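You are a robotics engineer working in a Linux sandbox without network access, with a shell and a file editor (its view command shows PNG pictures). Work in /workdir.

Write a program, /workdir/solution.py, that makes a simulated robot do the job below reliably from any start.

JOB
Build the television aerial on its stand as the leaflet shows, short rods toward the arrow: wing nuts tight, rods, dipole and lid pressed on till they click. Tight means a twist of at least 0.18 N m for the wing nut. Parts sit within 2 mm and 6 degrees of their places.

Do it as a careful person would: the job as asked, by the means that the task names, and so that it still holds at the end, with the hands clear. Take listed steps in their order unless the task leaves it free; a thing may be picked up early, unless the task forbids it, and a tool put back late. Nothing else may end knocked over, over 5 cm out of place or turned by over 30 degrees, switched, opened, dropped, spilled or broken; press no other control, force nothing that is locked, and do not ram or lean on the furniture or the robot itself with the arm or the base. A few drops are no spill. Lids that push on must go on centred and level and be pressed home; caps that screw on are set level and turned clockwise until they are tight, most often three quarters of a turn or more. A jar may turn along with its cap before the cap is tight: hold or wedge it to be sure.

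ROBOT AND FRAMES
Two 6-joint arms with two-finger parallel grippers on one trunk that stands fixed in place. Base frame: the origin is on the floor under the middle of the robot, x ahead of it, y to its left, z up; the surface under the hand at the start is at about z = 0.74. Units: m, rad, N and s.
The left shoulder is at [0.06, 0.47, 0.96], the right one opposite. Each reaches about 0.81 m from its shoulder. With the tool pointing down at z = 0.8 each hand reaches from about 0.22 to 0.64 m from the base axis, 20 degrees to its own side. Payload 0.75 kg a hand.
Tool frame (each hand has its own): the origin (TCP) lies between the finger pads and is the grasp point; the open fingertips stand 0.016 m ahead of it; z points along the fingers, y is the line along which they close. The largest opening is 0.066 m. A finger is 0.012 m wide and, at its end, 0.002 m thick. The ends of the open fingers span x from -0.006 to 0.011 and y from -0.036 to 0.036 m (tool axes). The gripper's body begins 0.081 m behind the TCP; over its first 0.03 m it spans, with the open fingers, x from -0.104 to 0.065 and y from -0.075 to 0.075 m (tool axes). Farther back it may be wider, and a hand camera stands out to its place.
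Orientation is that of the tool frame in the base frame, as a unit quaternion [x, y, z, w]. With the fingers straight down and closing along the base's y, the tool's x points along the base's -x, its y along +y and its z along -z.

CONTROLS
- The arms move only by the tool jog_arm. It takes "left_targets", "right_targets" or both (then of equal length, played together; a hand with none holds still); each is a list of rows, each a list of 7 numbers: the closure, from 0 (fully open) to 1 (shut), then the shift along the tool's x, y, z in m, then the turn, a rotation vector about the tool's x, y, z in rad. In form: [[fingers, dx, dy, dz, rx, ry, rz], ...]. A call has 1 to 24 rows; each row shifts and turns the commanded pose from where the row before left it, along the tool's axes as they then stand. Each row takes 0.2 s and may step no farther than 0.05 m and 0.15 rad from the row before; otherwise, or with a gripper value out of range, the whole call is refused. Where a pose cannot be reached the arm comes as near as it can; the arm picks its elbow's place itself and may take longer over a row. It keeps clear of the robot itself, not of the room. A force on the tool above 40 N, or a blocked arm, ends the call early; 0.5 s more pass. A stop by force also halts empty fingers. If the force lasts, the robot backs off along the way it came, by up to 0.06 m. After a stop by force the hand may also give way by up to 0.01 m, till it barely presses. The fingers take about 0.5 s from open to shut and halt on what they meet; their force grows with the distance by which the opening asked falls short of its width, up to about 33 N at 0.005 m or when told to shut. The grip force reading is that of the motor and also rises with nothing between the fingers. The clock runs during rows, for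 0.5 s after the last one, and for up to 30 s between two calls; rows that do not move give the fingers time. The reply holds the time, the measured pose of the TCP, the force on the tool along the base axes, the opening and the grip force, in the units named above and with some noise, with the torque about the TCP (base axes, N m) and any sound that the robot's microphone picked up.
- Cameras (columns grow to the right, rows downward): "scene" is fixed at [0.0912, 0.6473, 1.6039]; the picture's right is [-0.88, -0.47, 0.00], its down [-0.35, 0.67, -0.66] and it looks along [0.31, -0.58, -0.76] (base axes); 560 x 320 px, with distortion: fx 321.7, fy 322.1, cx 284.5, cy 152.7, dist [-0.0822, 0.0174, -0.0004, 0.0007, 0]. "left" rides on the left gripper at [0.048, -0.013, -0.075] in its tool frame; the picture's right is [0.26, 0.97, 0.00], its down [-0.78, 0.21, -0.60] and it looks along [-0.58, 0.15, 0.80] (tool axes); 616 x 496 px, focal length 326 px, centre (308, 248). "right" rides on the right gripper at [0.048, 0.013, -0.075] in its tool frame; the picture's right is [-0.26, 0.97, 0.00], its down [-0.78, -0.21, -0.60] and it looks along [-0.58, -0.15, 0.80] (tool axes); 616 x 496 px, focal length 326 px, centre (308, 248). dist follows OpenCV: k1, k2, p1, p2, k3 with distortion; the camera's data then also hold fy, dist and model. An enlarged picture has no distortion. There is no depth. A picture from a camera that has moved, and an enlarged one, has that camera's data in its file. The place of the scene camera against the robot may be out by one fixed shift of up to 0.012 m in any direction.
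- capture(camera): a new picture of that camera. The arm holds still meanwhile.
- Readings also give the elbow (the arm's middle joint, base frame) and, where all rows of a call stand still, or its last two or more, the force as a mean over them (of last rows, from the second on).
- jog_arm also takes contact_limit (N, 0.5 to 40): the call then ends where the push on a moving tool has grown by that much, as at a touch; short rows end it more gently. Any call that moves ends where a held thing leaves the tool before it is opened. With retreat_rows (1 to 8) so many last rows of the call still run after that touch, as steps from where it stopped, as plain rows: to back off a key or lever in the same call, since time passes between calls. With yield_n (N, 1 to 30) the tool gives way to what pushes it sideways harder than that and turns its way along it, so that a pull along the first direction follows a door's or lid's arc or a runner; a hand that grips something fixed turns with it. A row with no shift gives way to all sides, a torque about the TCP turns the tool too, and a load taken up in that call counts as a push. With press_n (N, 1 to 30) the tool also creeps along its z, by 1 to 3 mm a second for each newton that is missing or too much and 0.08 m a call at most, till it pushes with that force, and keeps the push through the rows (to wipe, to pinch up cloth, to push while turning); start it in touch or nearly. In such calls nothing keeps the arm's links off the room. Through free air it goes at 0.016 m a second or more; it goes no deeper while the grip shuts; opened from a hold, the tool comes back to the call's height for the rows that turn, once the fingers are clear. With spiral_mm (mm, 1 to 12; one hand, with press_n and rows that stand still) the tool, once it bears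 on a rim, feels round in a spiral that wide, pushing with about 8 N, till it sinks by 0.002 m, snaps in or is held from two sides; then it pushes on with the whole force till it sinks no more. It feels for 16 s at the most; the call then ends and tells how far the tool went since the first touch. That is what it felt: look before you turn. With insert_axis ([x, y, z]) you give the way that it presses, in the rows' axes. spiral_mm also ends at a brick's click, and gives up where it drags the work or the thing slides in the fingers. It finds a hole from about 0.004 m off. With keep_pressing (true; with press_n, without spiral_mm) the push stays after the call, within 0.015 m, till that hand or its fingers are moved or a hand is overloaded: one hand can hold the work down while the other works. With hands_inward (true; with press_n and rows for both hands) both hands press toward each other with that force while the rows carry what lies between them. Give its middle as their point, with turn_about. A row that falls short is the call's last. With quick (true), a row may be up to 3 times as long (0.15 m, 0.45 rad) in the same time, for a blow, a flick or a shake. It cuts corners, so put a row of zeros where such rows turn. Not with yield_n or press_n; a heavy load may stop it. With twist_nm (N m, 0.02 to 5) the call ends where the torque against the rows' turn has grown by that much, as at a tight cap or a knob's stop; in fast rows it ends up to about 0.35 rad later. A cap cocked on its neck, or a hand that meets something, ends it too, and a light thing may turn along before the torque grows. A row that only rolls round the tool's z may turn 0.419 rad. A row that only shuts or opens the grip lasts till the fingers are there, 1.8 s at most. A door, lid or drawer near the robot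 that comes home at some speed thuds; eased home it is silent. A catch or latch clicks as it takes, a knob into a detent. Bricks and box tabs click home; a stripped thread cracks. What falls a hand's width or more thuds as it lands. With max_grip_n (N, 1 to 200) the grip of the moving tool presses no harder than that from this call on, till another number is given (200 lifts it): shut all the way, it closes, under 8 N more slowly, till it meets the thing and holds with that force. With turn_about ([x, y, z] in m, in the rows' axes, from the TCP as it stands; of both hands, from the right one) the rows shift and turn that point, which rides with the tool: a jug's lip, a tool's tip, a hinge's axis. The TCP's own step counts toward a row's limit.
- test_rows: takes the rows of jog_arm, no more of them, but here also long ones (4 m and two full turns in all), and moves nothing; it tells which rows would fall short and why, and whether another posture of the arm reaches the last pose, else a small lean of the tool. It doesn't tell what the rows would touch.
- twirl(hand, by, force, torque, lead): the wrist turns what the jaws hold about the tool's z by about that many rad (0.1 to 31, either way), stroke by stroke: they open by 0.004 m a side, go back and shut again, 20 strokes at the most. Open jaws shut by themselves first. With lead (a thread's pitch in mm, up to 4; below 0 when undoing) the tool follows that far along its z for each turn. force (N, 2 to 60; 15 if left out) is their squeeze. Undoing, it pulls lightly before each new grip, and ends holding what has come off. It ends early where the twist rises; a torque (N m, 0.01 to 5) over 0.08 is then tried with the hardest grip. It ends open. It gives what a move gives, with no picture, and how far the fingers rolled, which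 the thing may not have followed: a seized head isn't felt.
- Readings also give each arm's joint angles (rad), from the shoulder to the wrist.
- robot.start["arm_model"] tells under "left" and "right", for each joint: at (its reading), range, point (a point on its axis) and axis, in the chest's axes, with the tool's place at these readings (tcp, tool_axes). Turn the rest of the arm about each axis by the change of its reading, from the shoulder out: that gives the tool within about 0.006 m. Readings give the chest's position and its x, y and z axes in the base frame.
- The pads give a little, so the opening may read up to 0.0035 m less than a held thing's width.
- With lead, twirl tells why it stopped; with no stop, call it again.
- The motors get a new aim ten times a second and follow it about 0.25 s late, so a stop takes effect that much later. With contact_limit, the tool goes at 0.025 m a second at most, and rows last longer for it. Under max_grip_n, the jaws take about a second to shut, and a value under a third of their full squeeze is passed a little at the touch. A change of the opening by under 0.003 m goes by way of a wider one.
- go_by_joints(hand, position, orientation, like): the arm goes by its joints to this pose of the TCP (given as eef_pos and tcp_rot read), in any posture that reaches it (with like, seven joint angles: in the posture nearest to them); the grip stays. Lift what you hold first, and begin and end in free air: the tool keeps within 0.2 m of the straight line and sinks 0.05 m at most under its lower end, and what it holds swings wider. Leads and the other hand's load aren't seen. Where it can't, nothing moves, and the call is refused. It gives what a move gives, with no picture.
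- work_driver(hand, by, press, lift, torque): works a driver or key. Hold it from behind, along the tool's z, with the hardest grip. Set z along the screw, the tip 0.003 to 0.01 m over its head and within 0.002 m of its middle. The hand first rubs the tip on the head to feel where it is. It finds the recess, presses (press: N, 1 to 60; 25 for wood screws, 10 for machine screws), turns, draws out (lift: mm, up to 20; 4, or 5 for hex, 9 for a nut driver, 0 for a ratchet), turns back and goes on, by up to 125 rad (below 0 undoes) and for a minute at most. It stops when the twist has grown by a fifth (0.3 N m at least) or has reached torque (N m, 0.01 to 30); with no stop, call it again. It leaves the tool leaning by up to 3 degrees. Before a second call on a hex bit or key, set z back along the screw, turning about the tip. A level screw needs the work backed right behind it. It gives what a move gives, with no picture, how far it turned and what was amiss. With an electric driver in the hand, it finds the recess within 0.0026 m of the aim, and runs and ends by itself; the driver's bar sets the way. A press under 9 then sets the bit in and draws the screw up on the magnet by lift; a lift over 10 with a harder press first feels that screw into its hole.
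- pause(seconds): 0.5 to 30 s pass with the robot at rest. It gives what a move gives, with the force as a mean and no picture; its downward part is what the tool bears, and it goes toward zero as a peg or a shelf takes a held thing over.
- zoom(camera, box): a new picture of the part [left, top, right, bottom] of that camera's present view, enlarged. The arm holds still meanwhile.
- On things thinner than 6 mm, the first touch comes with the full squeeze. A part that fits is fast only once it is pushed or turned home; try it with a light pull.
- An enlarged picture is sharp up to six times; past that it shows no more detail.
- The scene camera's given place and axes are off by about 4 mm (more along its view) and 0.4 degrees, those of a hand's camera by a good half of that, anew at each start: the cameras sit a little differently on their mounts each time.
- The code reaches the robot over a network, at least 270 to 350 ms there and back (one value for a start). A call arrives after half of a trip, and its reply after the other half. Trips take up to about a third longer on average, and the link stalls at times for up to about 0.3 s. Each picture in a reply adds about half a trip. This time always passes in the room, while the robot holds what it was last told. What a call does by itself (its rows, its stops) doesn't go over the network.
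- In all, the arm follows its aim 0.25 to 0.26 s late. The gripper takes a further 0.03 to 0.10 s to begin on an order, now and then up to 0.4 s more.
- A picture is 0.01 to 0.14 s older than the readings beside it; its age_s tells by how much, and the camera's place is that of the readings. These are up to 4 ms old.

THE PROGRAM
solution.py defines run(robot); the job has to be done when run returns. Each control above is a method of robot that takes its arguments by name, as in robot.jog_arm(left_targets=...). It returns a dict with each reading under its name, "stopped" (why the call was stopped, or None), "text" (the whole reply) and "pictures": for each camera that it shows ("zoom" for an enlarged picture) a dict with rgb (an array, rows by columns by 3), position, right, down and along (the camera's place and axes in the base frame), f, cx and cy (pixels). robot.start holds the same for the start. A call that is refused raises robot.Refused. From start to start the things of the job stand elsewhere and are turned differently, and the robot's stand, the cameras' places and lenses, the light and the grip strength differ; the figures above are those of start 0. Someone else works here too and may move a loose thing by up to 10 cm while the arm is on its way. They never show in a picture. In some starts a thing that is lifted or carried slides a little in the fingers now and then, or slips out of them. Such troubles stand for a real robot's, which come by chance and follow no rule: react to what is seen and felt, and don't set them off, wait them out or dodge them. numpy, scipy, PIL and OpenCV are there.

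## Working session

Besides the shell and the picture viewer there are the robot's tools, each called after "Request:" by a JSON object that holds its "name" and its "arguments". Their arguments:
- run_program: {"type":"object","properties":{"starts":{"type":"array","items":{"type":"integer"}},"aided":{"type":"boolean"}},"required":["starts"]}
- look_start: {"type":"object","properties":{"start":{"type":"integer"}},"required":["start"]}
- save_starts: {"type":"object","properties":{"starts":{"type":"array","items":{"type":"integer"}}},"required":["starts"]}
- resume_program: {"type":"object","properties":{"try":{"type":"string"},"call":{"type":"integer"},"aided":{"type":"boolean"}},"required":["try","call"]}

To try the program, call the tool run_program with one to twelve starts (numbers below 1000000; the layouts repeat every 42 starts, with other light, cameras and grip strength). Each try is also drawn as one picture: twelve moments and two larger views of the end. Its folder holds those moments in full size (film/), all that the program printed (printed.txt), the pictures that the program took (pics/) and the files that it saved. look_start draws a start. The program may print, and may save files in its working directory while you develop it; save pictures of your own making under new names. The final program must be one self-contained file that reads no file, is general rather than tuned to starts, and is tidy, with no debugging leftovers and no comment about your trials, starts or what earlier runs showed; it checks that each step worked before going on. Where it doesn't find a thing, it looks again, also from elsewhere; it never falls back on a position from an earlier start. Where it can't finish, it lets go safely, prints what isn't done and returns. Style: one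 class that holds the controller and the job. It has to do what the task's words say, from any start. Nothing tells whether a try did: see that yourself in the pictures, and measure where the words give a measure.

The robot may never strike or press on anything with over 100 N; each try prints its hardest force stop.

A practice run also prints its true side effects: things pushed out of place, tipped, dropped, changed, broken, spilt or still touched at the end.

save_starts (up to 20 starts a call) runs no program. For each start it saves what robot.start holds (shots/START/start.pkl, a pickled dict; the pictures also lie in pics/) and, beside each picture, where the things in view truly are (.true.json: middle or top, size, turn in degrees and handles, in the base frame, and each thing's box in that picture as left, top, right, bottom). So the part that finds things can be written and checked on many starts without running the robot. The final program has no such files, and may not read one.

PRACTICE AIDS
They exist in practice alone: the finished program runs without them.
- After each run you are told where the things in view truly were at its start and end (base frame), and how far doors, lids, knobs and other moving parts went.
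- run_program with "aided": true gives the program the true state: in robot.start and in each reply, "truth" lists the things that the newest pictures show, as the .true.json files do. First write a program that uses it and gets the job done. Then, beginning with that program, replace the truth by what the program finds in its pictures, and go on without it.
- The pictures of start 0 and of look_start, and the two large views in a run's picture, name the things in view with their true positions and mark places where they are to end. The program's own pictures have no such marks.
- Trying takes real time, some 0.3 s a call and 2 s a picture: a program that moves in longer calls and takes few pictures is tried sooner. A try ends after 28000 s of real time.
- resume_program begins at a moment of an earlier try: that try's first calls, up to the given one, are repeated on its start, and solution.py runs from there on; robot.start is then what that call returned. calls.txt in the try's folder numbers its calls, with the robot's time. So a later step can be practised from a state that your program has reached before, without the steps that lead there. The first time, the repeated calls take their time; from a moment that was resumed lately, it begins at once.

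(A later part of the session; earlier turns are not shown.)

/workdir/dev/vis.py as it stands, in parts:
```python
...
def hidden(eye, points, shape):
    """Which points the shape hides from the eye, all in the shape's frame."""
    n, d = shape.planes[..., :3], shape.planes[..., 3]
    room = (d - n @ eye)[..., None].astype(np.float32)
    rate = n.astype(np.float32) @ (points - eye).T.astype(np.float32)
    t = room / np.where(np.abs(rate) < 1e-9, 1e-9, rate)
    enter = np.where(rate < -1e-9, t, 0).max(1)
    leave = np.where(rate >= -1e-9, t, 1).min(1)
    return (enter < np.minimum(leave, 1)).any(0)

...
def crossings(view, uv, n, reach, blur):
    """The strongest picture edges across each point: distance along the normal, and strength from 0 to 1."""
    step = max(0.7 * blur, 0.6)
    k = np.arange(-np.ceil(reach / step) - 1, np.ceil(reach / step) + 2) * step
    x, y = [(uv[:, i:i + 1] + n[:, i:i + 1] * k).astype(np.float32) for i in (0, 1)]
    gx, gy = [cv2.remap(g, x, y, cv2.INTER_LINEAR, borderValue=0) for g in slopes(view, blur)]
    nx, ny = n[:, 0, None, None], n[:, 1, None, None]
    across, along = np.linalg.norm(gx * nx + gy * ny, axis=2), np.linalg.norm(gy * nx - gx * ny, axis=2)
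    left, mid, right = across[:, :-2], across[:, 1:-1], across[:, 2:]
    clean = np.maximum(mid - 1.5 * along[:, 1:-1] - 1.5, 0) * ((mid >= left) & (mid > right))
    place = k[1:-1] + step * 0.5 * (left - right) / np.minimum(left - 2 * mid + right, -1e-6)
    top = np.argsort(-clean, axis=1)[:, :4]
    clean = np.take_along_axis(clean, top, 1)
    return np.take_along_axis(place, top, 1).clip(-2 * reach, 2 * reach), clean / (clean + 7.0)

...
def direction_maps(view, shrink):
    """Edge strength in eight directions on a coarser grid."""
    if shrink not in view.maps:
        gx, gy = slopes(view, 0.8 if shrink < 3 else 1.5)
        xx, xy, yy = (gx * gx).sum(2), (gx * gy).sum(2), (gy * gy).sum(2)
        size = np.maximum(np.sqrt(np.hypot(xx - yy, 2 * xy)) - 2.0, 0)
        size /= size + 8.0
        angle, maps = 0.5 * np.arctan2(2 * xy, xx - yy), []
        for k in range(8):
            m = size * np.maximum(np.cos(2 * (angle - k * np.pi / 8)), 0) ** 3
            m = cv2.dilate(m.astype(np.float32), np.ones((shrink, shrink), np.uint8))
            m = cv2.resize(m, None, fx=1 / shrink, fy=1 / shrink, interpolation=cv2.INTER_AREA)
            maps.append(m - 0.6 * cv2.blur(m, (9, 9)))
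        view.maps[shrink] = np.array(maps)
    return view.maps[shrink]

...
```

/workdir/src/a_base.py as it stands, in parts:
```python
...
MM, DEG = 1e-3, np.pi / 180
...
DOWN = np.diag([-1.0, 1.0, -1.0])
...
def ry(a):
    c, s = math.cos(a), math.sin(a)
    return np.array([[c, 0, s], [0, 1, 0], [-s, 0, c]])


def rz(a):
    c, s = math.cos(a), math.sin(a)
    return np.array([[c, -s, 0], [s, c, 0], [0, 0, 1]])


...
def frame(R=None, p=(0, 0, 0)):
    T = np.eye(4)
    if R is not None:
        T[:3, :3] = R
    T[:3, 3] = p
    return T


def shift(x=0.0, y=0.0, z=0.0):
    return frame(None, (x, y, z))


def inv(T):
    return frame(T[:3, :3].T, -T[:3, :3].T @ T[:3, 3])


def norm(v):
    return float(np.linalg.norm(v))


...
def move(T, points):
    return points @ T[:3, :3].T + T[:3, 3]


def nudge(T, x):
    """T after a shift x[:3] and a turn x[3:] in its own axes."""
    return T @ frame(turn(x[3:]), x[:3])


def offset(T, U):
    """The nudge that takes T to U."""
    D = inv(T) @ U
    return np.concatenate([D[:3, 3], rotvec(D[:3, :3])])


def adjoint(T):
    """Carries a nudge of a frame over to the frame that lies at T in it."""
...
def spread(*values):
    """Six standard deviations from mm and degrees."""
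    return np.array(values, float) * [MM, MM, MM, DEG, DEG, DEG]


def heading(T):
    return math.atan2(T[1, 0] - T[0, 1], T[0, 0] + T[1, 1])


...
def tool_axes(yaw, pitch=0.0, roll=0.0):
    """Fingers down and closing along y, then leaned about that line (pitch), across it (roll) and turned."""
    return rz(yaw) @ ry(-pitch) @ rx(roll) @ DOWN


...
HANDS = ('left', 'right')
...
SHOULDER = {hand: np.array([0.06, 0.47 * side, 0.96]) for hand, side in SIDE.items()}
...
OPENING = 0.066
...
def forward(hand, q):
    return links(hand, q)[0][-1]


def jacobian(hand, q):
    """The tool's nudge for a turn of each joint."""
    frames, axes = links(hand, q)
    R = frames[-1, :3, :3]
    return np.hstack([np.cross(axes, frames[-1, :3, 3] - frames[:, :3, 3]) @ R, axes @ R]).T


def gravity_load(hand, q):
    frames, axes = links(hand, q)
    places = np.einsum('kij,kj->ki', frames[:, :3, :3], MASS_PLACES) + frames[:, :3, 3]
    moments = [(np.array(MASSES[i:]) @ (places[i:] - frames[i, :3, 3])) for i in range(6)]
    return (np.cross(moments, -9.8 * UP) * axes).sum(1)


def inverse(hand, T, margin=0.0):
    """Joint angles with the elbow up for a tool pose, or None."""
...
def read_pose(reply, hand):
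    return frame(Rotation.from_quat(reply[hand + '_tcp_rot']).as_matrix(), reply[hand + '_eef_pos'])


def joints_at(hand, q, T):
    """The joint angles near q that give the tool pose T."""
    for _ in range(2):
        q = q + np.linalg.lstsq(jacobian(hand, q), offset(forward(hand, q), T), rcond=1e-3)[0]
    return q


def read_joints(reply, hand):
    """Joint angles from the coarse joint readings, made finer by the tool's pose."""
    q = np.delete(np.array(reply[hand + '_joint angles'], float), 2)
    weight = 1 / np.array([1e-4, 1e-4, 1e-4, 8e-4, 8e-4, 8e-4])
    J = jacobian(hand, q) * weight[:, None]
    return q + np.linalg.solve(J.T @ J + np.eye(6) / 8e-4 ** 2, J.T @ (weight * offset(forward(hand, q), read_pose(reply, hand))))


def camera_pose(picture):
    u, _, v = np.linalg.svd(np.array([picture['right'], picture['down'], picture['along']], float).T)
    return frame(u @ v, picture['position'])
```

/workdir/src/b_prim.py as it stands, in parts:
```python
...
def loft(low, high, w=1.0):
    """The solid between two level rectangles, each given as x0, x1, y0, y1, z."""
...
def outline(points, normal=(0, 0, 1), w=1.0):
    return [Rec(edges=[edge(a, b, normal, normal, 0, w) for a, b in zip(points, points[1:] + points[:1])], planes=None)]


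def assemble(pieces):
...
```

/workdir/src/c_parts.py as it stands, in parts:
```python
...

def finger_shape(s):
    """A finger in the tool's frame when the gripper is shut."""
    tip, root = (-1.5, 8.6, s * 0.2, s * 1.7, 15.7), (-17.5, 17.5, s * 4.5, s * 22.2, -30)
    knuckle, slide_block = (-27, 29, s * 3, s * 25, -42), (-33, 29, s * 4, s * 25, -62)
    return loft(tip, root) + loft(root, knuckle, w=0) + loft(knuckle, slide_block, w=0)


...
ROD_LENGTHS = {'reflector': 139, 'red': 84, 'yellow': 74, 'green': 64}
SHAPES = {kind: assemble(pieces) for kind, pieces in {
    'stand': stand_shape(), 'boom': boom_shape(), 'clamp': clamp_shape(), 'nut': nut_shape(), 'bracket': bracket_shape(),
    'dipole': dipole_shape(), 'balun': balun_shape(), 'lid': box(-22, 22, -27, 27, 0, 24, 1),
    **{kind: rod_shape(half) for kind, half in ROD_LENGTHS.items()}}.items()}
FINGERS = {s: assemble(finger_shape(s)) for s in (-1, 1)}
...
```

View /workdir/tmp/a.png

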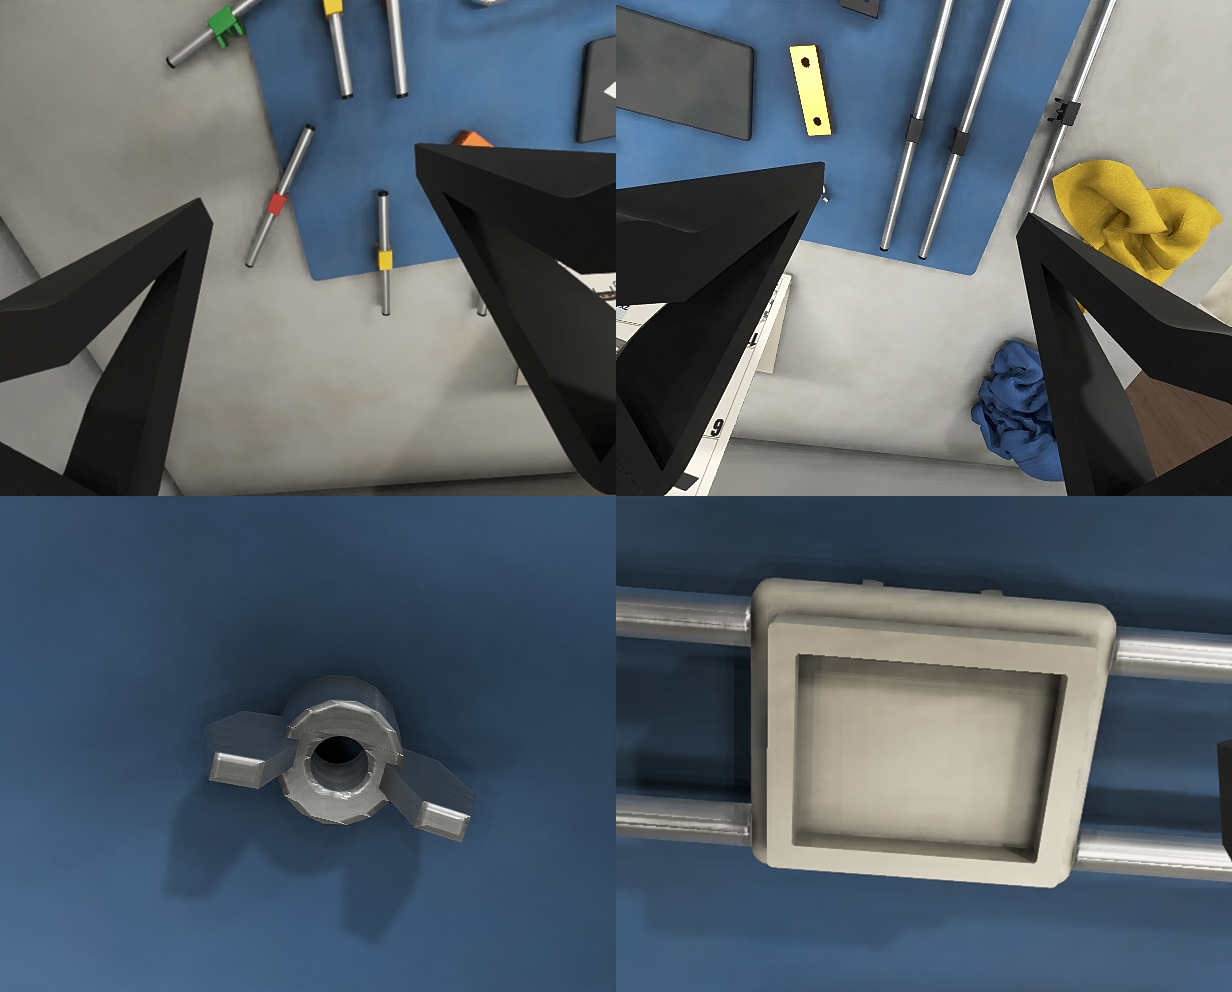

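```bash
cd /workdir/src && cat > d_vision.py <<'EOF'
# ---------------------------------------------------------------- pictures (poses are in the camera's frame)
def make_view(picture):
    return Rec(rgb=picture['rgb'], f=picture['f'], c=np.array([picture['cx'], picture['cy']]) - 0.5,
               size=np.array(picture['rgb'].shape[1::-1]), slopes={}, maps={})


def project(view, p):
    return view.c + view.f * p[..., :2] / np.maximum(p[..., 2:], 1e-3)


def slopes(view, blur):
    if blur not in view.slopes:
        image = cv2.GaussianBlur((view.rgb.astype(np.float32) / 255) ** 0.7 * 255, (0, 0), blur)
        view.slopes[blur] = [cv2.Sobel(image, cv2.CV_32F, *d, scale=(blur + 0.5) / 8) for d in ((1, 0), (0, 1))]
    return view.slopes[blur]


def hidden(eye, points, shape):
    """Which points the shape hides from the eye, all in the shape's frame."""
    n, d = shape.planes[..., :3], shape.planes[..., 3]
    room = (d - n @ eye)[..., None].astype(np.float32)
    rate = n.astype(np.float32) @ (points - eye).T.astype(np.float32)
    t = room / np.where(np.abs(rate) < 1e-9, 1e-9, rate)
    enter = np.where(rate < -1e-9, t, 0).max(1)
    leave = np.where(rate >= -1e-9, t, 1).min(1)
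    return (enter < np.minimum(leave, 1)).any(0)


def edge_points(E, part, eye):
    """Points at the given parts of the edges E: place, direction, whether it faces the eye, whether it is on the outline."""
    t = E[:, 3:6] - E[:, :3]
    p = E[:, :3] + part[:, None] * t
    t /= np.linalg.norm(t, axis=1)[:, None]
    v = eye - p
    v /= np.linalg.norm(v, axis=1)[:, None]
    f1, f2, mid = (E[:, 6:9] * v).sum(1), (E[:, 9:12] * v).sum(1), E[:, 6:9] + E[:, 9:12]
    smooth = ~E[:, 6:9].any(1)
    rim = smooth | (f1 * f2 < 0)
    side = np.cross(t, v)
    side *= np.where((side * mid).sum(1) < 0, -1, 1)[:, None]
    out = np.where(rim[:, None], side, mid)
    out /= np.linalg.norm(out, axis=1)[:, None] + 1e-12
    return p + E[:, 12:13] * out, t, smooth | (np.maximum(f1, f2) > 0.06), rim


def samples(view, shape, C, blockers=(), count=300):
    """About count points on those edges of a shape that the view can show."""
    eye, E = inv(C)[:3, 3], shape.edges
    a, b = move(C, E[:, :3]), move(C, E[:, 3:6])
    along = a + np.linspace(0, 1, 25)[:, None, None] * (b - a)
    uv = project(view, along)
    inside = (along[..., 2] > 0.02) & (np.abs(uv - view.size / 2) < view.size / 2 + 20).all(2)
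    seen = (np.linalg.norm(np.diff(uv, axis=0), axis=2).clip(0, 200) * (inside[1:] | inside[:-1])).T
    run = np.cumsum((seen * np.maximum(E[:, 13:], 1)).ravel())
    marks = np.arange(0.5, run[-1], max(run[-1] / (2.2 * count), 1.5))
    k = np.searchsorted(run, marks)
    before = np.r_[0, run][k]
    index, part = k // 24, (k % 24 + (marks - before) / (run[k] - before)) / 24
    p, t, keep, rim = edge_points(E[index], part, eye)
    q = move(C, p)
    keep &= (q[:, 2] > 0.02) & (np.abs(project(view, q) - view.size / 2) < view.size / 2 - 3).all(1)
    keep[keep] = ~hidden(eye, p[keep], shape)
    free = keep.sum()
    for other, U in blockers:
        D = inv(U) @ C
        keep[keep] = ~hidden(move(D, eye), move(D, p[keep]), other)
    sharp = rim | (E[index, 6:9] == E[index, 9:12]).all(1)
    weight = np.minimum(E[index, 13], 1) * np.where(sharp, 1.0, np.where(E[index, 12] > 0, 0.25, 0.6))
    return Rec(p=p[keep], t=t[keep], w=weight[keep], share=keep.sum() / max(free, 1))


def image_edges(view, C, s):
    """Pixel places and normals of sampled edges, and how a nudge of the shape moves them along the normals."""
    q, t = move(C, s.p), s.t @ C[:3, :3].T
    d = t[:, :2] - q[:, :2] * (t[:, 2:] / q[:, 2:])
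    n = np.c_[-d[:, 1], d[:, 0]] / (np.linalg.norm(d, axis=1)[:, None] + 1e-12)
    g = (np.c_[n, -(n * q[:, :2]).sum(1) / q[:, 2]] * (view.f / q[:, 2:])) @ C[:3, :3]
    return project(view, q), n, np.c_[g, np.cross(s.p, g)]


def crossings(view, uv, n, reach, blur):
    """The strongest picture edges across each point: distance along the normal, and strength from 0 to 1."""
    step = max(0.7 * blur, 0.6)
    k = np.arange(-np.ceil(reach / step) - 1, np.ceil(reach / step) + 2) * step
    x, y = [(uv[:, i:i + 1] + n[:, i:i + 1] * k).astype(np.float32) for i in (0, 1)]
    gx, gy = [cv2.remap(g, x, y, cv2.INTER_LINEAR, borderValue=0) for g in slopes(view, blur)]
    nx, ny = n[:, 0, None, None], n[:, 1, None, None]
    across, along = np.linalg.norm(gx * nx + gy * ny, axis=2), np.linalg.norm(gy * nx - gx * ny, axis=2)
    left, mid, right = across[:, :-2], across[:, 1:-1], across[:, 2:]
    clean = np.maximum(mid - 1.5 * along[:, 1:-1] - 1.5, 0) * ((mid >= left) & (mid > right))
    place = k[1:-1] + step * 0.5 * (left - right) / np.minimum(left - 2 * mid + right, -1e-6)
    top = np.argsort(-clean, axis=1)[:, :4]
    clean = np.take_along_axis(clean, top, 1)
    return np.take_along_axis(place, top, 1).clip(-2 * reach, 2 * reach), clean / (clean + 7.0)


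def fit(view, shape, C, prior, cover, reach, blockers=()):
    """Refines the pose C on the picture's edges, given a prior pose and its covariance."""
    info = np.linalg.inv(cover)
    for width in [w for w in (reach, reach / 2) if w > 3.5] + [3.0]:
        s = samples(view, shape, C, blockers)
        if len(s.p) < 12:
            return None
        uv, n, J = image_edges(view, C, s)
        D, strength = crossings(view, uv, n, width + 1, 0.8 if width < 6 else 1.5 if width < 16 else 3.0)
        W = s.w * min(1.0, 60 / s.w.sum())
        floor = np.hypot(0.5, 1.2e-4 * np.linalg.norm(J[:, :3], axis=1))
        x, away = np.zeros(6), offset(prior, C)
        for sigma in np.geomspace(width / 2, width / 5, 7):
            sigma = np.maximum(sigma, floor)
            like = strength * np.exp(-0.5 * ((D - (J @ x)[:, None]) / sigma[:, None]) ** 2)
            share = like / (like.sum(1, keepdims=True) + 0.15) * (W / sigma ** 2)[:, None]
            H = J.T @ (share.sum(1)[:, None] * J)
            x = np.linalg.solve(H + info, J.T @ (share * D).sum(1) - info @ away)
        C = nudge(C, x)
    away = offset(prior, C)
    return Rec(C=C, H=H, away=away, score=float(like.max(1) @ W / W.sum()), odd=float(away @ info @ away), share=s.share)


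def direction_maps(view, shrink):
    """Edge strength in eight directions on a coarser grid."""
    if shrink not in view.maps:
        gx, gy = slopes(view, 0.8 if shrink < 3 else 1.5)
        xx, xy, yy = (gx * gx).sum(2), (gx * gy).sum(2), (gy * gy).sum(2)
        size = np.maximum(np.sqrt(np.hypot(xx - yy, 2 * xy)) - 2.0, 0)
        size /= size + 8.0
        angle, maps = 0.5 * np.arctan2(2 * xy, xx - yy), []
        for k in range(8):
            m = np.maximum(np.cos(2 * (angle - np.float32(k * np.pi / 8))), 0)
            m = cv2.dilate(size * m * m * m, np.ones((shrink, shrink), np.uint8))
            m = cv2.resize(m, None, fx=1 / shrink, fy=1 / shrink, interpolation=cv2.INTER_AREA)
            maps.append(m - 0.6 * cv2.blur(m, (9, 9)))
        view.maps[shrink] = np.array(maps)
    return view.maps[shrink]


def slide(view, shape, C, cells, shrink, blockers=()):
    """How well the shape's edges match at each shift in the picture, on a grid of shrink pixels."""
    s = samples(view, shape, C, blockers, 110)
    total = np.zeros((2 * cells + 1,) * 2, np.float32)
    if len(s.p) < 6:
        return total
    maps = direction_maps(view, shrink)
    uv, n, _ = image_edges(view, C, s)
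    places = np.rint((uv + 0.5) / shrink - 0.5).astype(int)
    turns = np.rint(np.arctan2(n[:, 1], n[:, 0]) * 8 / np.pi).astype(int) % 8
    for (x, y), k, w in zip(places.tolist(), turns.tolist(), s.w.tolist()):
        patch = maps[k, max(y - cells, 0):y + cells + 1, max(x - cells, 0):x + cells + 1]
        top, left = max(cells - y, 0), max(cells - x, 0)
        total[top:top + patch.shape[0], left:left + patch.shape[1]] += w * patch
    return total / s.w.sum()


def peaks(score, count):
    y, x = np.nonzero((score >= cv2.dilate(score, np.ones((3, 3), np.uint8))) & (score > 0))
    return [(float(score[y[i], x[i]]), np.array([x[i], y[i]])) for i in np.argsort(-score[y, x])[:count]]


def search(view, shape, prior, cover, blockers=(), tries=4):
    """The best fit of a shape anywhere within the covariance of its prior pose, or None."""
    s = samples(view, shape, prior, blockers, 110)
    if len(s.p) < 10:
        return None
    J = image_edges(view, prior, s)[2]
    doubt = np.sqrt(np.percentile(((J @ cover) * J).sum(1), 90))
    starts = [prior]
    if doubt > 2.5:
        middle = s.p.mean(0)
        x, y, z = move(prior, middle)
        G = view.f / z * np.array([[1, 0, -x / z], [0, 1, -y / z]]) @ prior[:3, :3] @ adjoint(shift(*middle))[:3]
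        shifts = G @ cover @ G.T + np.eye(2)
        gain = cover @ G.T @ np.linalg.inv(shifts)
        root = np.linalg.cholesky(cover - gain @ G @ cover + 1e-14 * np.eye(6))
        _, sizes, ways = np.linalg.svd(J @ root / np.sqrt(len(J)), full_matrices=False)
        shrink = 2 if doubt < 6 and sizes[1] < 1.5 else 3 if sizes[1] < 2.5 else 5
        cells = int(np.clip(3.2 * np.sqrt(np.linalg.eigvalsh(shifts)[1]) / shrink, 2, 50))
        grid = np.stack(np.meshgrid(*[np.arange(-cells, cells + 1.0) * shrink] * 2), -1)
        likely = np.exp(-0.02 * ((grid @ np.linalg.inv(shifts)) * grid).sum(2))
        steps, found = min(int(3.5 * sizes[0] / shrink), 9), []
        for amount in np.linspace(-2.5, 2.5, 2 * steps + 1) if steps else [0.0]:
            bend = amount * root @ ways[0]
            score = slide(view, shape, nudge(prior, bend), cells, shrink, blockers) * likely * np.exp(-0.02 * amount ** 2)
            found += [(value, bend + gain @ grid[v, u]) for value, (u, v) in peaks(score.astype(np.float32), 3)]
        starts += [nudge(prior, x) for _, x in sorted(found, key=lambda item: -item[0])[:tries]]
    fits = [fit(view, shape, C, prior, cover, float(np.clip(2.5 * doubt, 4, 9)), blockers) for C in starts]
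    return max(filter(None, fits), key=lambda f: f.score - 0.003 * f.odd, default=None)


EOF
cat > f_core.py <<'EOF'
# ---------------------------------------------------------------- the controller and the job
JOINT_ERRORS = np.array([[0.010, 0.012, 0.015, 0.020, 0.025, 0.025], [0, 0.0015, 0.003, 0.02, 0.02, 0], [0.004] * 6, [0.004] * 6])
WOBBLE = spread(0.6, 0.6, 0.6, 0.18, 0.18, 0.12)
FIT_NOISE = spread(0.12, 0.12, 0.12, 0.1, 0.1, 0.1)
LAGS = np.array([[0.003, 0.043, 0.011, 0.002, 0.004, 0.003], [-0.003, 0.001, 0.004, -0.002, -0.002, -0.003]])


class Setback(Exception):
    pass


class AerialBuilder:
    def __init__(self, robot):
        self.robot, self.reply = robot, robot.start
        self.q = {hand: read_joints(robot.start, hand) for hand in HANDS}
        self.aim = {hand: self.q[hand].copy() for hand in HANDS}
        self.lags = {hand: LAGS.copy() for hand in HANDS}
        self.closure = dict.fromkeys(HANDS, 0.0)
        self.lens = {hand: inv(read_pose(robot.start, hand)) @ camera_pose(robot.start['pictures'][hand]) for hand in HANDS}
        self.nodes, self.P = {}, np.zeros((0, 0))
        for hand in HANDS:
            self.add(hand + ' base', None, frame(None, SHOULDER[hand]), spread(3, 3, 3, 0.35, 0.35, 0.2))
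            self.add(hand + ' arm', hand + ' base', None, JOINT_ERRORS.ravel() + 1e-9, hand=hand, errors=np.zeros((4, 6)))
            self.add(hand + ' wrist', hand + ' arm', np.eye(4), spread(2.5, 2.5, 2.5, 0.6, 0.6, 1))
            self.add(hand, hand + ' wrist', np.eye(4), WOBBLE)
            self.add(hand + ' camera', hand, self.lens[hand], spread(1.7, 1.7, 3.2, 0.25, 0.25, 0.25))
            self.find_fingers(hand, make_view(robot.start['pictures'][hand]))

    # ---- the filter: a tree of frames with one covariance
    def add(self, name, parent, T, deviations, **more):
        """Enters a frame, or starts it anew, at T in its parent."""
        size, count = len(self.P), len(deviations)
        at = self.nodes[name].at if name in self.nodes else slice(size, size + count)
        if at.stop > size:
            self.P = np.pad(self.P, (0, count))
        self.P[at], self.P[:, at] = 0, 0
        self.P[at, at] = np.diag(np.square(deviations))
        kept = vars(self.nodes[name]) if name in self.nodes else {'kind': None}
        self.nodes[name] = Rec(**{**kept, 'parent': parent, 'T': T, 'at': at, **more})

    def joint_errors(self, hand, q):
        terms = np.array([np.ones(6), gravity_load(hand, q), np.sin(q), np.cos(q)])
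        return (terms * self.nodes[hand + ' arm'].errors).sum(0), terms

    def chain(self, name):
        """A frame's pose in the base frame, and how each entry of the state nudges it."""
        if name is None:
            return np.eye(4), np.zeros((6, len(self.P)))
        node = self.nodes[name]
        T, J = self.chain(node.parent)
        step, own = node.T, np.eye(6)
        if step is None:
            errors, terms = self.joint_errors(node.hand, self.q[node.hand])
            q = self.q[node.hand] + errors
            step = shift(*-SHOULDER[node.hand]) @ forward(node.hand, q)
            own = np.tile(jacobian(node.hand, q), 4) * terms.ravel()
        J = adjoint(step) @ J
        J[:, node.at] += own
        return T @ step, J

    def pose(self, name):
        node = self.nodes[name]
        if node.T is None:
            return self.chain(name)[0]
        return node.T if node.parent is None else self.pose(node.parent) @ node.T

    def relative(self, name, base):
        (T, J), (B, K) = self.chain(name), self.chain(base)
        D = inv(B) @ T
        return D, J - adjoint(D) @ K

    def doubt(self, name, base=None):
        J = self.relative(name, base)[1]
        return np.sqrt(np.diag(J @ self.P @ J.T))

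    def update(self, J, H, pull):
        """Takes in a measurement of the nudge J, given by its information H and information vector."""
        gain = self.P @ J.T @ np.linalg.inv(np.eye(len(H)) + H @ J @ self.P @ J.T)
        change = gain @ pull
        self.P -= gain @ H @ J @ self.P
        self.P = (self.P + self.P.T) / 2
        for node in self.nodes.values():
            if node.T is None:
                node.errors = node.errors + change[node.at].reshape(4, 6)
            else:
                node.T = nudge(node.T, change[node.at])

    def absorb(self, J, cover, found):
        damp = np.linalg.inv(np.eye(6) + found.H @ np.diag(FIT_NOISE ** 2))
        self.update(J, damp @ found.H, damp @ (found.H + np.linalg.inv(cover)) @ found.away)

    def tie(self, name, base, T, deviations):
        """Takes in that a frame lies at T in another, within deviations along T's axes."""
        D, J = self.relative(name, base)
        H = np.diag(1 / np.square(deviations))
        self.update(J, H, H @ offset(D, T))

    def loosen(self, name, deviations):
        at = self.nodes[name].at
        self.P[at, at] += np.diag(np.square(deviations))

    def attach(self, name, parent):
        node = self.nodes[name]
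        node.T, J = self.relative(name, parent)
        node.parent = parent
        self.P[node.at] = J @ self.P
        self.P[:, node.at] = self.P @ J.T

    def note_joints(self, hand, q):
        """Follows the arm to q; what the model of its errors leaves over fades along the way."""
        node, kept = self.nodes[hand], np.exp(-norm(q - self.q[hand]) / 0.8 - 0.01)
        self.q[hand], node.T = q, nudge(np.eye(4), kept * offset(np.eye(4), node.T))
        self.P[node.at] *= kept
        self.P[:, node.at] *= kept
        self.loosen(hand, WOBBLE * np.sqrt(1 - kept ** 2))

    def joints_for(self, hand, T, margin=0.0):
        """The joint readings at which the tool truly is at T, or None."""
        tool = self.nodes[hand + ' wrist'].T @ self.nodes[hand].T
        q = inverse(hand, shift(*SHOULDER[hand]) @ inv(self.nodes[hand + ' base'].T) @ T @ inv(tool), margin)
        return None if q is None else q - self.joint_errors(hand, q - self.nodes[hand + ' arm'].errors[0])[0]

    # ---- looking
    def width(self, hand):
        return float(self.reply[hand + '_gripper_width'])

    def find_fingers(self, hand, view):
        """Measures the camera's place on the hand by the edges of the fingers."""
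        both = assemble([p for s in (-1, 1) for p in finger_shape(s, 500 * self.width(hand))])
        C, J = self.relative(hand, hand + ' camera')
        cover = J @ self.P @ J.T
        found = search(view, both, C, cover)
        if found and found.score > 0.2:
            self.absorb(J, cover, found)

    def picture(self, hand, point=None, half=None):
        """A new view of the hand's camera; with a point (base frame), enlarged to half that far around it."""
        if point is None:
            picture = self.robot.capture(camera=hand)['pictures'][hand]
        else:
            whole = make_view(self.robot.start['pictures'][hand])
            p = move(inv(self.pose(hand + ' camera')), point)
            reach = np.clip(whole.f * half / p[2] / whole.size[1], 1 / 11, 0.5) * whole.size
            middle = np.clip(project(whole, p), reach, whole.size - reach)
            picture = self.robot.zoom(camera=hand, box=[int(v) for v in (*(middle - reach), *(middle + reach))])['pictures']['zoom']
        self.note_joints(hand, joints_at(hand, self.q[hand], camera_pose(picture) @ inv(self.lens[hand])))
        view = make_view(picture)
        view.hand = hand
        return view

    def blockers(self, view, name):
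        """What may stand between the camera and a part."""
        eye = inv(self.pose(view.hand + ' camera'))
        out = [(FINGERS[s], eye @ self.pose(view.hand) @ shift(y=s * self.width(view.hand) / 2)) for s in (-1, 1)]
        for other, node in self.nodes.items():
            if node.kind and other != name:
                out.append((SHAPES[node.kind], eye @ self.pose(other)))
        if name is None:
            return out
        own = project(view, move(eye @ self.pose(name), SHAPES[self.nodes[name].kind].corners))
        low, high = np.maximum(own.min(0) - 30, 0), np.minimum(own.max(0) + 30, view.size)
        spans = [project(view, move(C, shape.corners)) for shape, C in out]
        return [b for b, uv in zip(out, spans) if (uv.max(0) > low).all() and (uv.min(0) < high).all()]

    def locate(self, view, name, least=0.25):
        """Fits a part in a view and takes the fit in if it is good. Returns the fit or None."""
        C, J = self.relative(name, view.hand + ' camera')
        cover = J @ self.P @ J.T + np.diag(FIT_NOISE ** 2)
        found = search(view, SHAPES[self.nodes[name].kind], C, cover, self.blockers(view, name))
        good = found is not None and found.score >= least and found.odd < 45
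        if good:
            self.absorb(J, cover, found)
        self.trace_fit(view, name, found, good)  # dev
        return found if good else None

    # ---- moving
    def call(self, control, **arguments):
        self.reply = getattr(self.robot, control)(**arguments)
        for hand in HANDS:
            q = read_joints(self.reply, hand)
            if norm(q - self.q[hand]) > 0.003:
                self.note_joints(hand, q)
        return self.reply

    def swing(self, hand, q):
        """Goes by the joints to q, through free air."""
        before, rising = self.q[hand], (q > self.q[hand]).astype(int)
        self.aim[hand] = q - self.lags[hand][rising, range(6)]
        T = forward(hand, self.aim[hand])
        self.call('go_by_joints', hand=hand, position=T[:3, 3].tolist(), like=np.insert(self.aim[hand], 2, 0).tolist(),
                  orientation=Rotation.from_matrix(T[:3, :3]).as_quat().tolist())

    def rows(self, hand, aims, closure=None):
        """Rows for jog_arm that take the commanded joints through the given ones."""
        if closure is not None:
            self.closure[hand] = float(np.clip(closure, 0, 1))
        poses = [forward(hand, q) for q in [self.aim[hand], *aims]]
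        self.aim[hand] = np.array(aims[-1])
        return {hand + '_targets': [[self.closure[hand], *offset(a, b).tolist()] for a, b in zip(poses, poses[1:])]}

    def aims_along(self, hand, path):
        """What to command so that the joints follow a path in spite of their friction."""
        aims, lag, last = [], self.q[hand] - self.aim[hand], self.q[hand]
        for q in path:
            sliding = self.lags[hand][(q > last).astype(int), range(6)]
            wanted = lag + (sliding - lag) * np.minimum(np.abs(q - last) / 0.002, 1)
            if abs(wanted[1] - lag[1]) > 0.012:
                aims.append(last - (0.2 * lag + 0.8 * wanted))
            aims.append(q - wanted)
            lag, last = wanted, q
        return aims

    def line(self, hand, goal, pace):
        """Joint readings along the straight line from the tool's true pose to the goal."""
        start = self.pose(hand)
        way = offset(start, goal)
        count = int(np.ceil(max(norm(way[:3]) / pace, norm(way[3:]) / 0.08, 1e-6)))
        path = [self.joints_for(hand, nudge(start, way * (k + 1) / count)) for k in range(count)]
        if any(q is None for q in path):
            raise Setback('out of reach')
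        return path

    def glide(self, hand, goal, pace=0.012, closure=None, **options):
        """Moves the tool straight to its goal, pace metres a row."""
        path, before = self.line(hand, goal, pace), self.q[hand]
        aims = self.aims_along(hand, path)
        for k in range(0, len(aims), 24):
            self.call('jog_arm', **self.rows(hand, aims[k:k + 24], closure), **options)
            if self.reply['stopped']:
                return False
        return True

    def learn_lag(self, hand, before):
        moved = np.abs(self.q[hand] - before) > 0.008
        rising = (self.q[hand] > before).astype(int)
        known = self.lags[hand][rising, range(6)]
        self.lags[hand][rising, range(6)] = known + 0.4 * moved * np.clip(self.q[hand] - self.aim[hand] - known, -0.012, 0.012)

    def drift(self, hand, goal, pace=0.012, closure=None):
        """A straight move through free air."""
        before = self.q[hand]
        self.glide(hand, goal, pace, closure)
        self.learn_lag(hand, before)

    def set_fingers(self, hand, width, **options):
        self.call('jog_arm', **self.rows(hand, [self.aim[hand]], 1 - width / OPENING), **options)

EOF
python - <<'EOF'
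s=open('/workdir/src/c_parts.py').read()
s=s.replace('''def finger_shape(s):
    """A finger in the tool's frame when the gripper is shut."""
    tip, root = (-1.5, 8.6, s * 0.2, s * 1.7, 15.7), (-17.5, 17.5, s * 4.5, s * 22.2, -30)
    knuckle, slide_block = (-27, 29, s * 3, s * 25, -42), (-33, 29, s * 4, s * 25, -62)
    return loft(tip, root) + loft(root, knuckle, w=0) + loft(knuckle, slide_block, w=0)
''','''def finger_shape(s, apart=0.0):
    """A finger in the tool's frame, on side s and that many mm from the middle."""
    tip, root, knuckle, carrier = [(x0, x1, s * (apart + y0), s * (apart + y1), z) for x0, x1, y0, y1, z in (
        (-1.5, 8.6, 0.2, 1.7, 15.7), (-17.5, 17.5, 4.5, 22.2, -30), (-27, 29, 3, 25, -42), (-33, 29, 4, 25, -62))]
    return loft(tip, root) + loft(root, knuckle, w=0) + loft(knuckle, carrier, w=0)
''')
open('/workdir/src/c_parts.py','w').write(s)
EOF
cat > z_dev.py <<'EOF'

# ================= development only
import pickle, os, json, time, sys, traceback
np.set_printoptions(precision=2, suppress=True, linewidth=200)
KINDS = {'aerial stand': 'stand', 'aerial boom': 'boom', 'boom clamp': 'clamp', 'reflector bracket': 'bracket', 'balun board': 'balun', 'wing nut': 'nut',
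         'folded dipole': 'dipole', 'dipole lid': 'lid', 'reflector rod': 'reflector', 'long director rod': 'red', 'medium director rod': 'yellow', 'short director rod': 'green'}
def log(*a):
    with open('log.txt', 'a') as f: print(f'[{Spy.count}]', *a, file=f)
def mm(x): return (np.array(x) / [MM, MM, MM, DEG, DEG, DEG]).round(1)
def brief(T): return f'{(T[:3,3]*1e3).round(1)} yaw {heading(T)/DEG:.1f} up {(T[:3,2]/DEG).round(1)[:2]}'
class Spy:
    count = 0
    def __init__(s, robot): s.r = robot; s.start = robot.start; s.Refused = robot.Refused
    def __getattr__(s, name):
        f = getattr(s.r, name)
        def g(**k):
            r = f(**k); Spy.count += 1
            extra = [l for l in r['text'].split('\n') if not l.startswith(('time_s', 'left_', 'right_', 'chest', 'truth', 'left joints', 'right joints'))] if name not in ('capture', 'zoom') else []
            if r.get('stopped') or extra: log('   reply', name, r.get('stopped'), extra)
            if 'truth' in r: Spy.truth = r['truth']
            return r
        return g
def overlay(view, items):
    im = ((view.rgb[..., ::-1] / 255.) ** 0.7 * 255).astype(np.uint8).copy() if not hasattr(view, 'im') else view.im
    for shape, C, bl, col in items:
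        s = samples(view, shape, C, bl, 500)
        if len(s.p):
            for x, y in np.rint(image_edges(view, C, s)[0]).astype(int): im[y, x] = col
    view.im = im
    return im
def trace_fit(self, view, name, found, good):
    if not hasattr(view, 'n'):
        view.n = Spy.count; os.makedirs('fit', exist_ok=True)
    shape = SHAPES[self.nodes[name].kind]
    C = found.C if found else inv(self.pose(view.hand + ' camera')) @ self.pose(name)
    cv2.imwrite(f'fit/{view.n:04d}.jpg', overlay(view, [(shape, C, self.blockers(view, name), (0, 255, 255) if good else (0, 0, 255))]), [1, 93])
    log('  fit', name, 'none' if not found else f'{"ok" if good else "BAD"} score {found.score:.2f} odd {found.odd:.1f} share {found.share:.2f} away {mm(found.away)}')
AerialBuilder.trace_fit = trace_fit
def checkpoint(self, tag):
    os.makedirs('state', exist_ok=True)
    d = {k: v for k, v in vars(self).items() if k != 'robot'}; d['_start'] = self.robot.start; d['_count'] = Spy.count
    pickle.dump(d, open(f'state/{Spy.count:04d}_{tag}.pkl', 'wb')); log('CHECKPOINT', tag, 't', self.reply['time_s'], 'cpu', round(time.process_time()))
AerialBuilder.checkpoint = checkpoint
def revive(robot, path):
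    d = pickle.load(open(path, 'rb')); b = AerialBuilder.__new__(AerialBuilder)
    spy = Spy(robot); spy.start = d.pop('_start'); Spy.count = d.pop('_count'); vars(b).update(d); b.robot = spy
    return b
def begin(robot):
    if robot.start.get('time_s', 1) > 0 or 'left_eef_pos' not in robot.start:
        return revive(robot, open('/workdir/src/resume.txt').read().strip())
    return AerialBuilder(Spy(robot))
def true_pose(t):
    kind = KINDS[t['name']]; c = SHAPES[kind].corners; mid = (c.min(0) + c.max(0)) / 2
    if kind == 'balun': mid[2] = 0.01
    return kind, frame(rz(t['yaw'] * DEG), t['centre']) @ shift(*-mid)
def from_truth(self, things):
    n = {}
    for t in things:
        kind, T = true_pose(t); n[kind] = n.get(kind, 0) + 1
        self.add(f'{kind} {n[kind]}' if kind in ('nut', *ROD_LENGTHS) else kind, None, T, spread(1, 1, 0.5, 0.2, 0.2, 0.6), kind=kind)
def show_truth(self, hand, *kinds):
    r = self.robot.capture(camera='scene')
    for t in (r['truth']['things'] if isinstance(r['truth'], dict) else r['truth']):
        if KINDS.get(t['name']) in kinds: log('   TRUTH', {k: v for k, v in t.items() if k not in ('box', 'size')})
EOF
cat > mk.sh <<'EOF'
#!/bin/bash
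cd /workdir/src; cat a_base.py b_prim.py c_parts.py d_vision.py $(ls e_*.py 2>/dev/null) f_core.py $(ls g_*.py h_*.py i_*.py 2>/dev/null) z_dev.py > lib.py; cat lib.py $1 > ../solution.py
EOF
chmod +x mk.sh
cat > t1.py <<'EOF'
PAD = np.array([3.5, 0, 12]) * MM
def grip_pose(p, yaw, pitch=0., roll=0.):
    R = tool_axes(yaw, pitch, roll); return frame(R, np.array(p) * MM - R @ PAD)
def state(b, hand, tag=''):
    r = b.reply
    log(tag, 'F', r[hand + '_force'], 'M', r[hand + '_ft_torque'], 'w', r[hand + '_gripper_width'], r[hand + '_gripper_force'], 'lag', ((b.q[hand] - b.aim[hand]) * 1e3).round(0), 'tool', (b.pose(hand)[:3, 3] * 1e3).round(1))
def run(robot):
    b = begin(robot); t = robot.start['truth']; from_truth(b, t['things'] if isinstance(t, dict) else t)
    for h in HANDS: log(h, 'mount', mm(offset(b.lens[h], b.nodes[h + ' camera'].T)), mm(b.doubt(h + ' camera', h)))
    h = 'left'
    b.swing('right', inverse('right', frame(tool_axes(0), [0.40, -0.22, 1.0])))
    # look at the other gripper
    for i, (p, R) in enumerate((([0.40, 0.02, 1.03], rz(-np.pi / 2) @ ry(-1.05) @ DOWN), ([0.54, 0.0, 1.03], rz(-2.1) @ ry(-1.05) @ DOWN), ([0.3, 0.0, 0.93], rz(-1.2) @ ry(-1.5) @ DOWN))):
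        q = inverse(h, frame(R, p))
        if q is None: log('no ik', i); continue
        b.swing(h, q); v = b.picture(h); pickle.dump((v.rgb, b.pose(h + ' camera'), b.pose('right')), open(f'g{i}.pkl', 'wb'))
    b.swing('right', inverse('right', frame(tool_axes(0), [0.35, -0.45, 1.05])))
    b.swing(h, inverse(h, frame(tool_axes(0), [0.40, 0.15, 1.02])))
    v = b.picture(h)
    for n in ('stand', 'boom', 'clamp', 'dipole', 'bracket'): b.locate(v, n)
    # press on the mat
    G = grip_pose([450, 345, 751], 0.)
    b.swing(h, b.joints_for(h, shift(z=0.1) @ G)); v = b.picture(h)
    for n in ('bracket', 'nut 3', 'reflector 3', 'clamp'): b.locate(v, n)
    G = grip_pose([470, 340, 751], 0.)
    for z in (0.06, 0.04, 0.03, 0.02, 0.015, 0.01):
        b.drift(h, shift(z=z) @ G, closure=1); state(b, h, f'z {z} err {mm(offset(shift(z=z) @ G, b.pose(h)))}')
    base = b.aim[h].copy(); A = forward(h, base)
    for k in list(range(5, 51, 5)) + list(range(40, -31, -10)):
        b.call('jog_arm', **b.rows(h, [inverse(h, shift(z=-k * MM) @ A)] * 3)); state(b, h, f'press {k}')
    # contact stop and what the command is afterwards
    b.drift(h, shift(z=0.03) @ G); b.drift(h, shift(z=0.015) @ G); state(b, h, 'above')
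    a0 = b.aim[h].copy()
    ok = b.glide(h, shift(z=-0.03) @ G, 0.004, contact_limit=8); state(b, h, f'stop {ok}')
    b.aim[h] = b.q[h].copy()
    for k in range(2): b.call('jog_arm', **b.rows(h, [b.aim[h]] * 3)); state(b, h, 'still')
    A = forward(h, b.aim[h])
    for k in (10, 20, 30, 40, 50, 40, 30, 20): b.call('jog_arm', **b.rows(h, [inverse(h, shift(z=k * MM) @ A)])); state(b, h, f'up {k}')
    b.swing(h, b.joints_for(h, shift(z=0.05) @ G)); b.drift(h, shift(z=0.02) @ G); b.drift(h, shift(z=0.003) @ G); state(b, h, 'near')
    b.call('jog_arm', **b.rows(h, [b.aim[h]] * 10), press_n=15); state(b, h, 'press_n')
    b.aim[h] = b.q[h].copy()
    for k in range(2): b.call('jog_arm', **b.rows(h, [b.aim[h]] * 3)); state(b, h, 'still')
    A = forward(h, b.aim[h])
    for k in (10, 20, 30, 40, 50, 40, 30, 20): b.call('jog_arm', **b.rows(h, [inverse(h, shift(z=k * MM) @ A)])); state(b, h, f'up {k}')
    # push the stand sideways at its base
    S = b.pose('stand'); G = S @ grip_pose([-60, -52, 6], 0.)
    b.swing(h, b.joints_for(h, shift(z=0.17) @ b.pose(h)))
    G = frame(tool_axes(np.pi / 2), [0, 0, 0]); G[:3, 3] = move(S, np.array([-0.11, 0.052, 0.0065])) - G[:3, :3] @ PAD
    b.swing(h, b.joints_for(h, shift(z=0.17) @ G)); b.drift(h, shift(z=0.05) @ G); b.locate(b.picture(h), 'stand'); b.drift(h, shift(z=0.01) @ G); b.drift(h, G)
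    for k in range(1, 7):
        b.glide(h, shift(x=-0.005 * k) @ G); state(b, h, f'push {k}')
    b.glide(h, shift(x=0.005, z=0.05) @ b.pose(h))
    show_truth(b, h, 'stand')
EOF
./mk.sh t1.py; cd /workdir/tmp; python - <<'EOF'
exec(open('/workdir/src/lib.py').read())
class R: pass
for n in range(6):
    r=R(); r.start=pickle.load(open(f'/workdir/shots/{n}/start.pkl','rb')); t=time.time()
    b=AerialBuilder(r)
    for h in HANDS: print(n,h,mm(offset(b.lens[h], b.nodes[h + ' camera'].T)), (b.doubt(h + ' camera', h)*1e3).round(2),round(time.time()-t,2))
EOF
```

```text
0 left [-1.2  0.6  4.1  0.  -0.1 -0.2] [0.33 0.26 0.19 2.66 3.05 1.88] 0.58
0 right [ 1.3 -0.1 -3.3  0.3 -0.  -0.1] [0.33 0.27 0.21 2.73 3.08 1.89] 0.59
1 left [ 0.1 -1.7 -4.5  0.1  0.1  0.1] [0.35 0.28 0.23 2.8  3.21 1.9 ] 0.57
1 right [-1.3  1.5 -1.5  0.   0.1 -0.1] [0.33 0.27 0.21 2.73 3.1  1.89] 0.57
2 left [-1.3 -1.   3.1  0.1 -0.  -0.1] [0.33 0.27 0.21 2.76 3.12 1.89] 0.56
2 right [ 3.2  0.9  1.   0.2  0.  -0.1] [0.33 0.26 0.2  2.67 3.05 1.88] 0.56
3 left [ 2.7 -0.   1.5 -0.   0.1 -0.2] [0.33 0.27 0.21 2.72 3.08 1.86] 0.57
3 right [ 0.1 -0.2 -4.9  0.   0.2  0. ] [0.33 0.27 0.23 2.78 3.12 1.91] 0.58
4 left [-0.5 -0.4 -3.3 -0.1 -0.  -0.1] [0.34 0.28 0.22 2.81 3.14 1.89] 0.57
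4 right [ 1.5  2.1 -1.4  0.3 -0.   0.4] [0.33 0.27 0.22 2.74 3.07 1.9 ] 0.57
5 left [-0.6 -1.1  3.7  0.1 -0.   0.1] [0.33 0.27 0.21 2.74 3.12 1.86] 0.58
5 right [ 0.7 -1.2  3.1  0.1  0.1  0. ] [0.33 0.26 0.21 2.65 3.07 1.86] 0.59
```

Request:
{"name": "run_program", "arguments": {"starts": [2], "aided": true}}

```text
start 2: the program ran to its end; ended at 106 s after 73 calls; force stops 2, the hardest at 47 N; side effects: none; picture: runs/011_start2/film.png
truly, at the start (base frame, m): aerial stand middle [0.46, 0.115, 0.803], turned -90.0 degrees; aerial boom middle [0.285, 0.113, 0.761], turned -90.0 degrees; boom clamp middle [0.337, 0.207, 0.753], turned -95.0 degrees; reflector bracket middle [0.355, 0.33, 0.793], turned -90.0 degrees; balun board middle [0.585, 0.104, 0.757], turned -14.0 degrees; wing nut middle [0.542, 0.171, 0.756], turned -105.0 degrees; wing nut middle [0.588, 0.338, 0.756], turned 28.0 degrees; wing nut middle [0.416, 0.372, 0.756], turned 33.0 degrees; folded dipole middle [0.355, -0.03, 0.761], turned 0.0 degrees; dipole lid middle [0.578, -0.057, 0.759], turned -175.0 degrees; reflector rod middle [0.406, 0.58, 0.751], turned -90.0 degrees; reflector rod middle [0.466, 0.525, 0.758], turned 96.0 degrees; reflector rod middle [0.445, 0.441, 0.758], turned -90.0 degrees; long director rod middle [0.34, -0.211, 0.758], turned -90.0 degrees; long director rod middle [0.614, -0.214, 0.751], turned -3.0 degrees; medium director rod middle [0.36, -0.251, 0.758], turned -94.0 degrees
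truly, at the end (base frame, m): aerial stand middle [0.452, 0.115, 0.803], turned -88.0 degrees; aerial boom middle [0.285, 0.112, 0.761], turned -90.0 degrees; boom clamp middle [0.337, 0.207, 0.753], turned -95.0 degrees; reflector bracket middle [0.355, 0.33, 0.793], turned -90.0 degrees; wing nut middle [0.542, 0.171, 0.756], turned -105.0 degrees; wing nut middle [0.588, 0.338, 0.756], turned 28.0 degrees; wing nut middle [0.416, 0.372, 0.756], turned 33.0 degrees; folded dipole middle [0.355, -0.03, 0.761], turned 0.0 degrees; dipole lid middle [0.578, -0.057, 0.759], turned -175.0 degrees; reflector rod middle [0.406, 0.58, 0.751], turned -90.0 degrees; reflector rod middle [0.466, 0.525, 0.758], turned 96.0 degrees; reflector rod middle [0.445, 0.441, 0.758], turned -90.0 degrees; long director rod middle [0.34, -0.211, 0.758], turned -90.0 degrees; long director rod middle [0.614, -0.214, 0.751], turned -3.0 degrees; medium director rod middle [0.36, -0.251, 0.758], turned -94.0 degrees; medium director rod middle [0.516, -0.405, 0.751], turned 130.0 degrees
```

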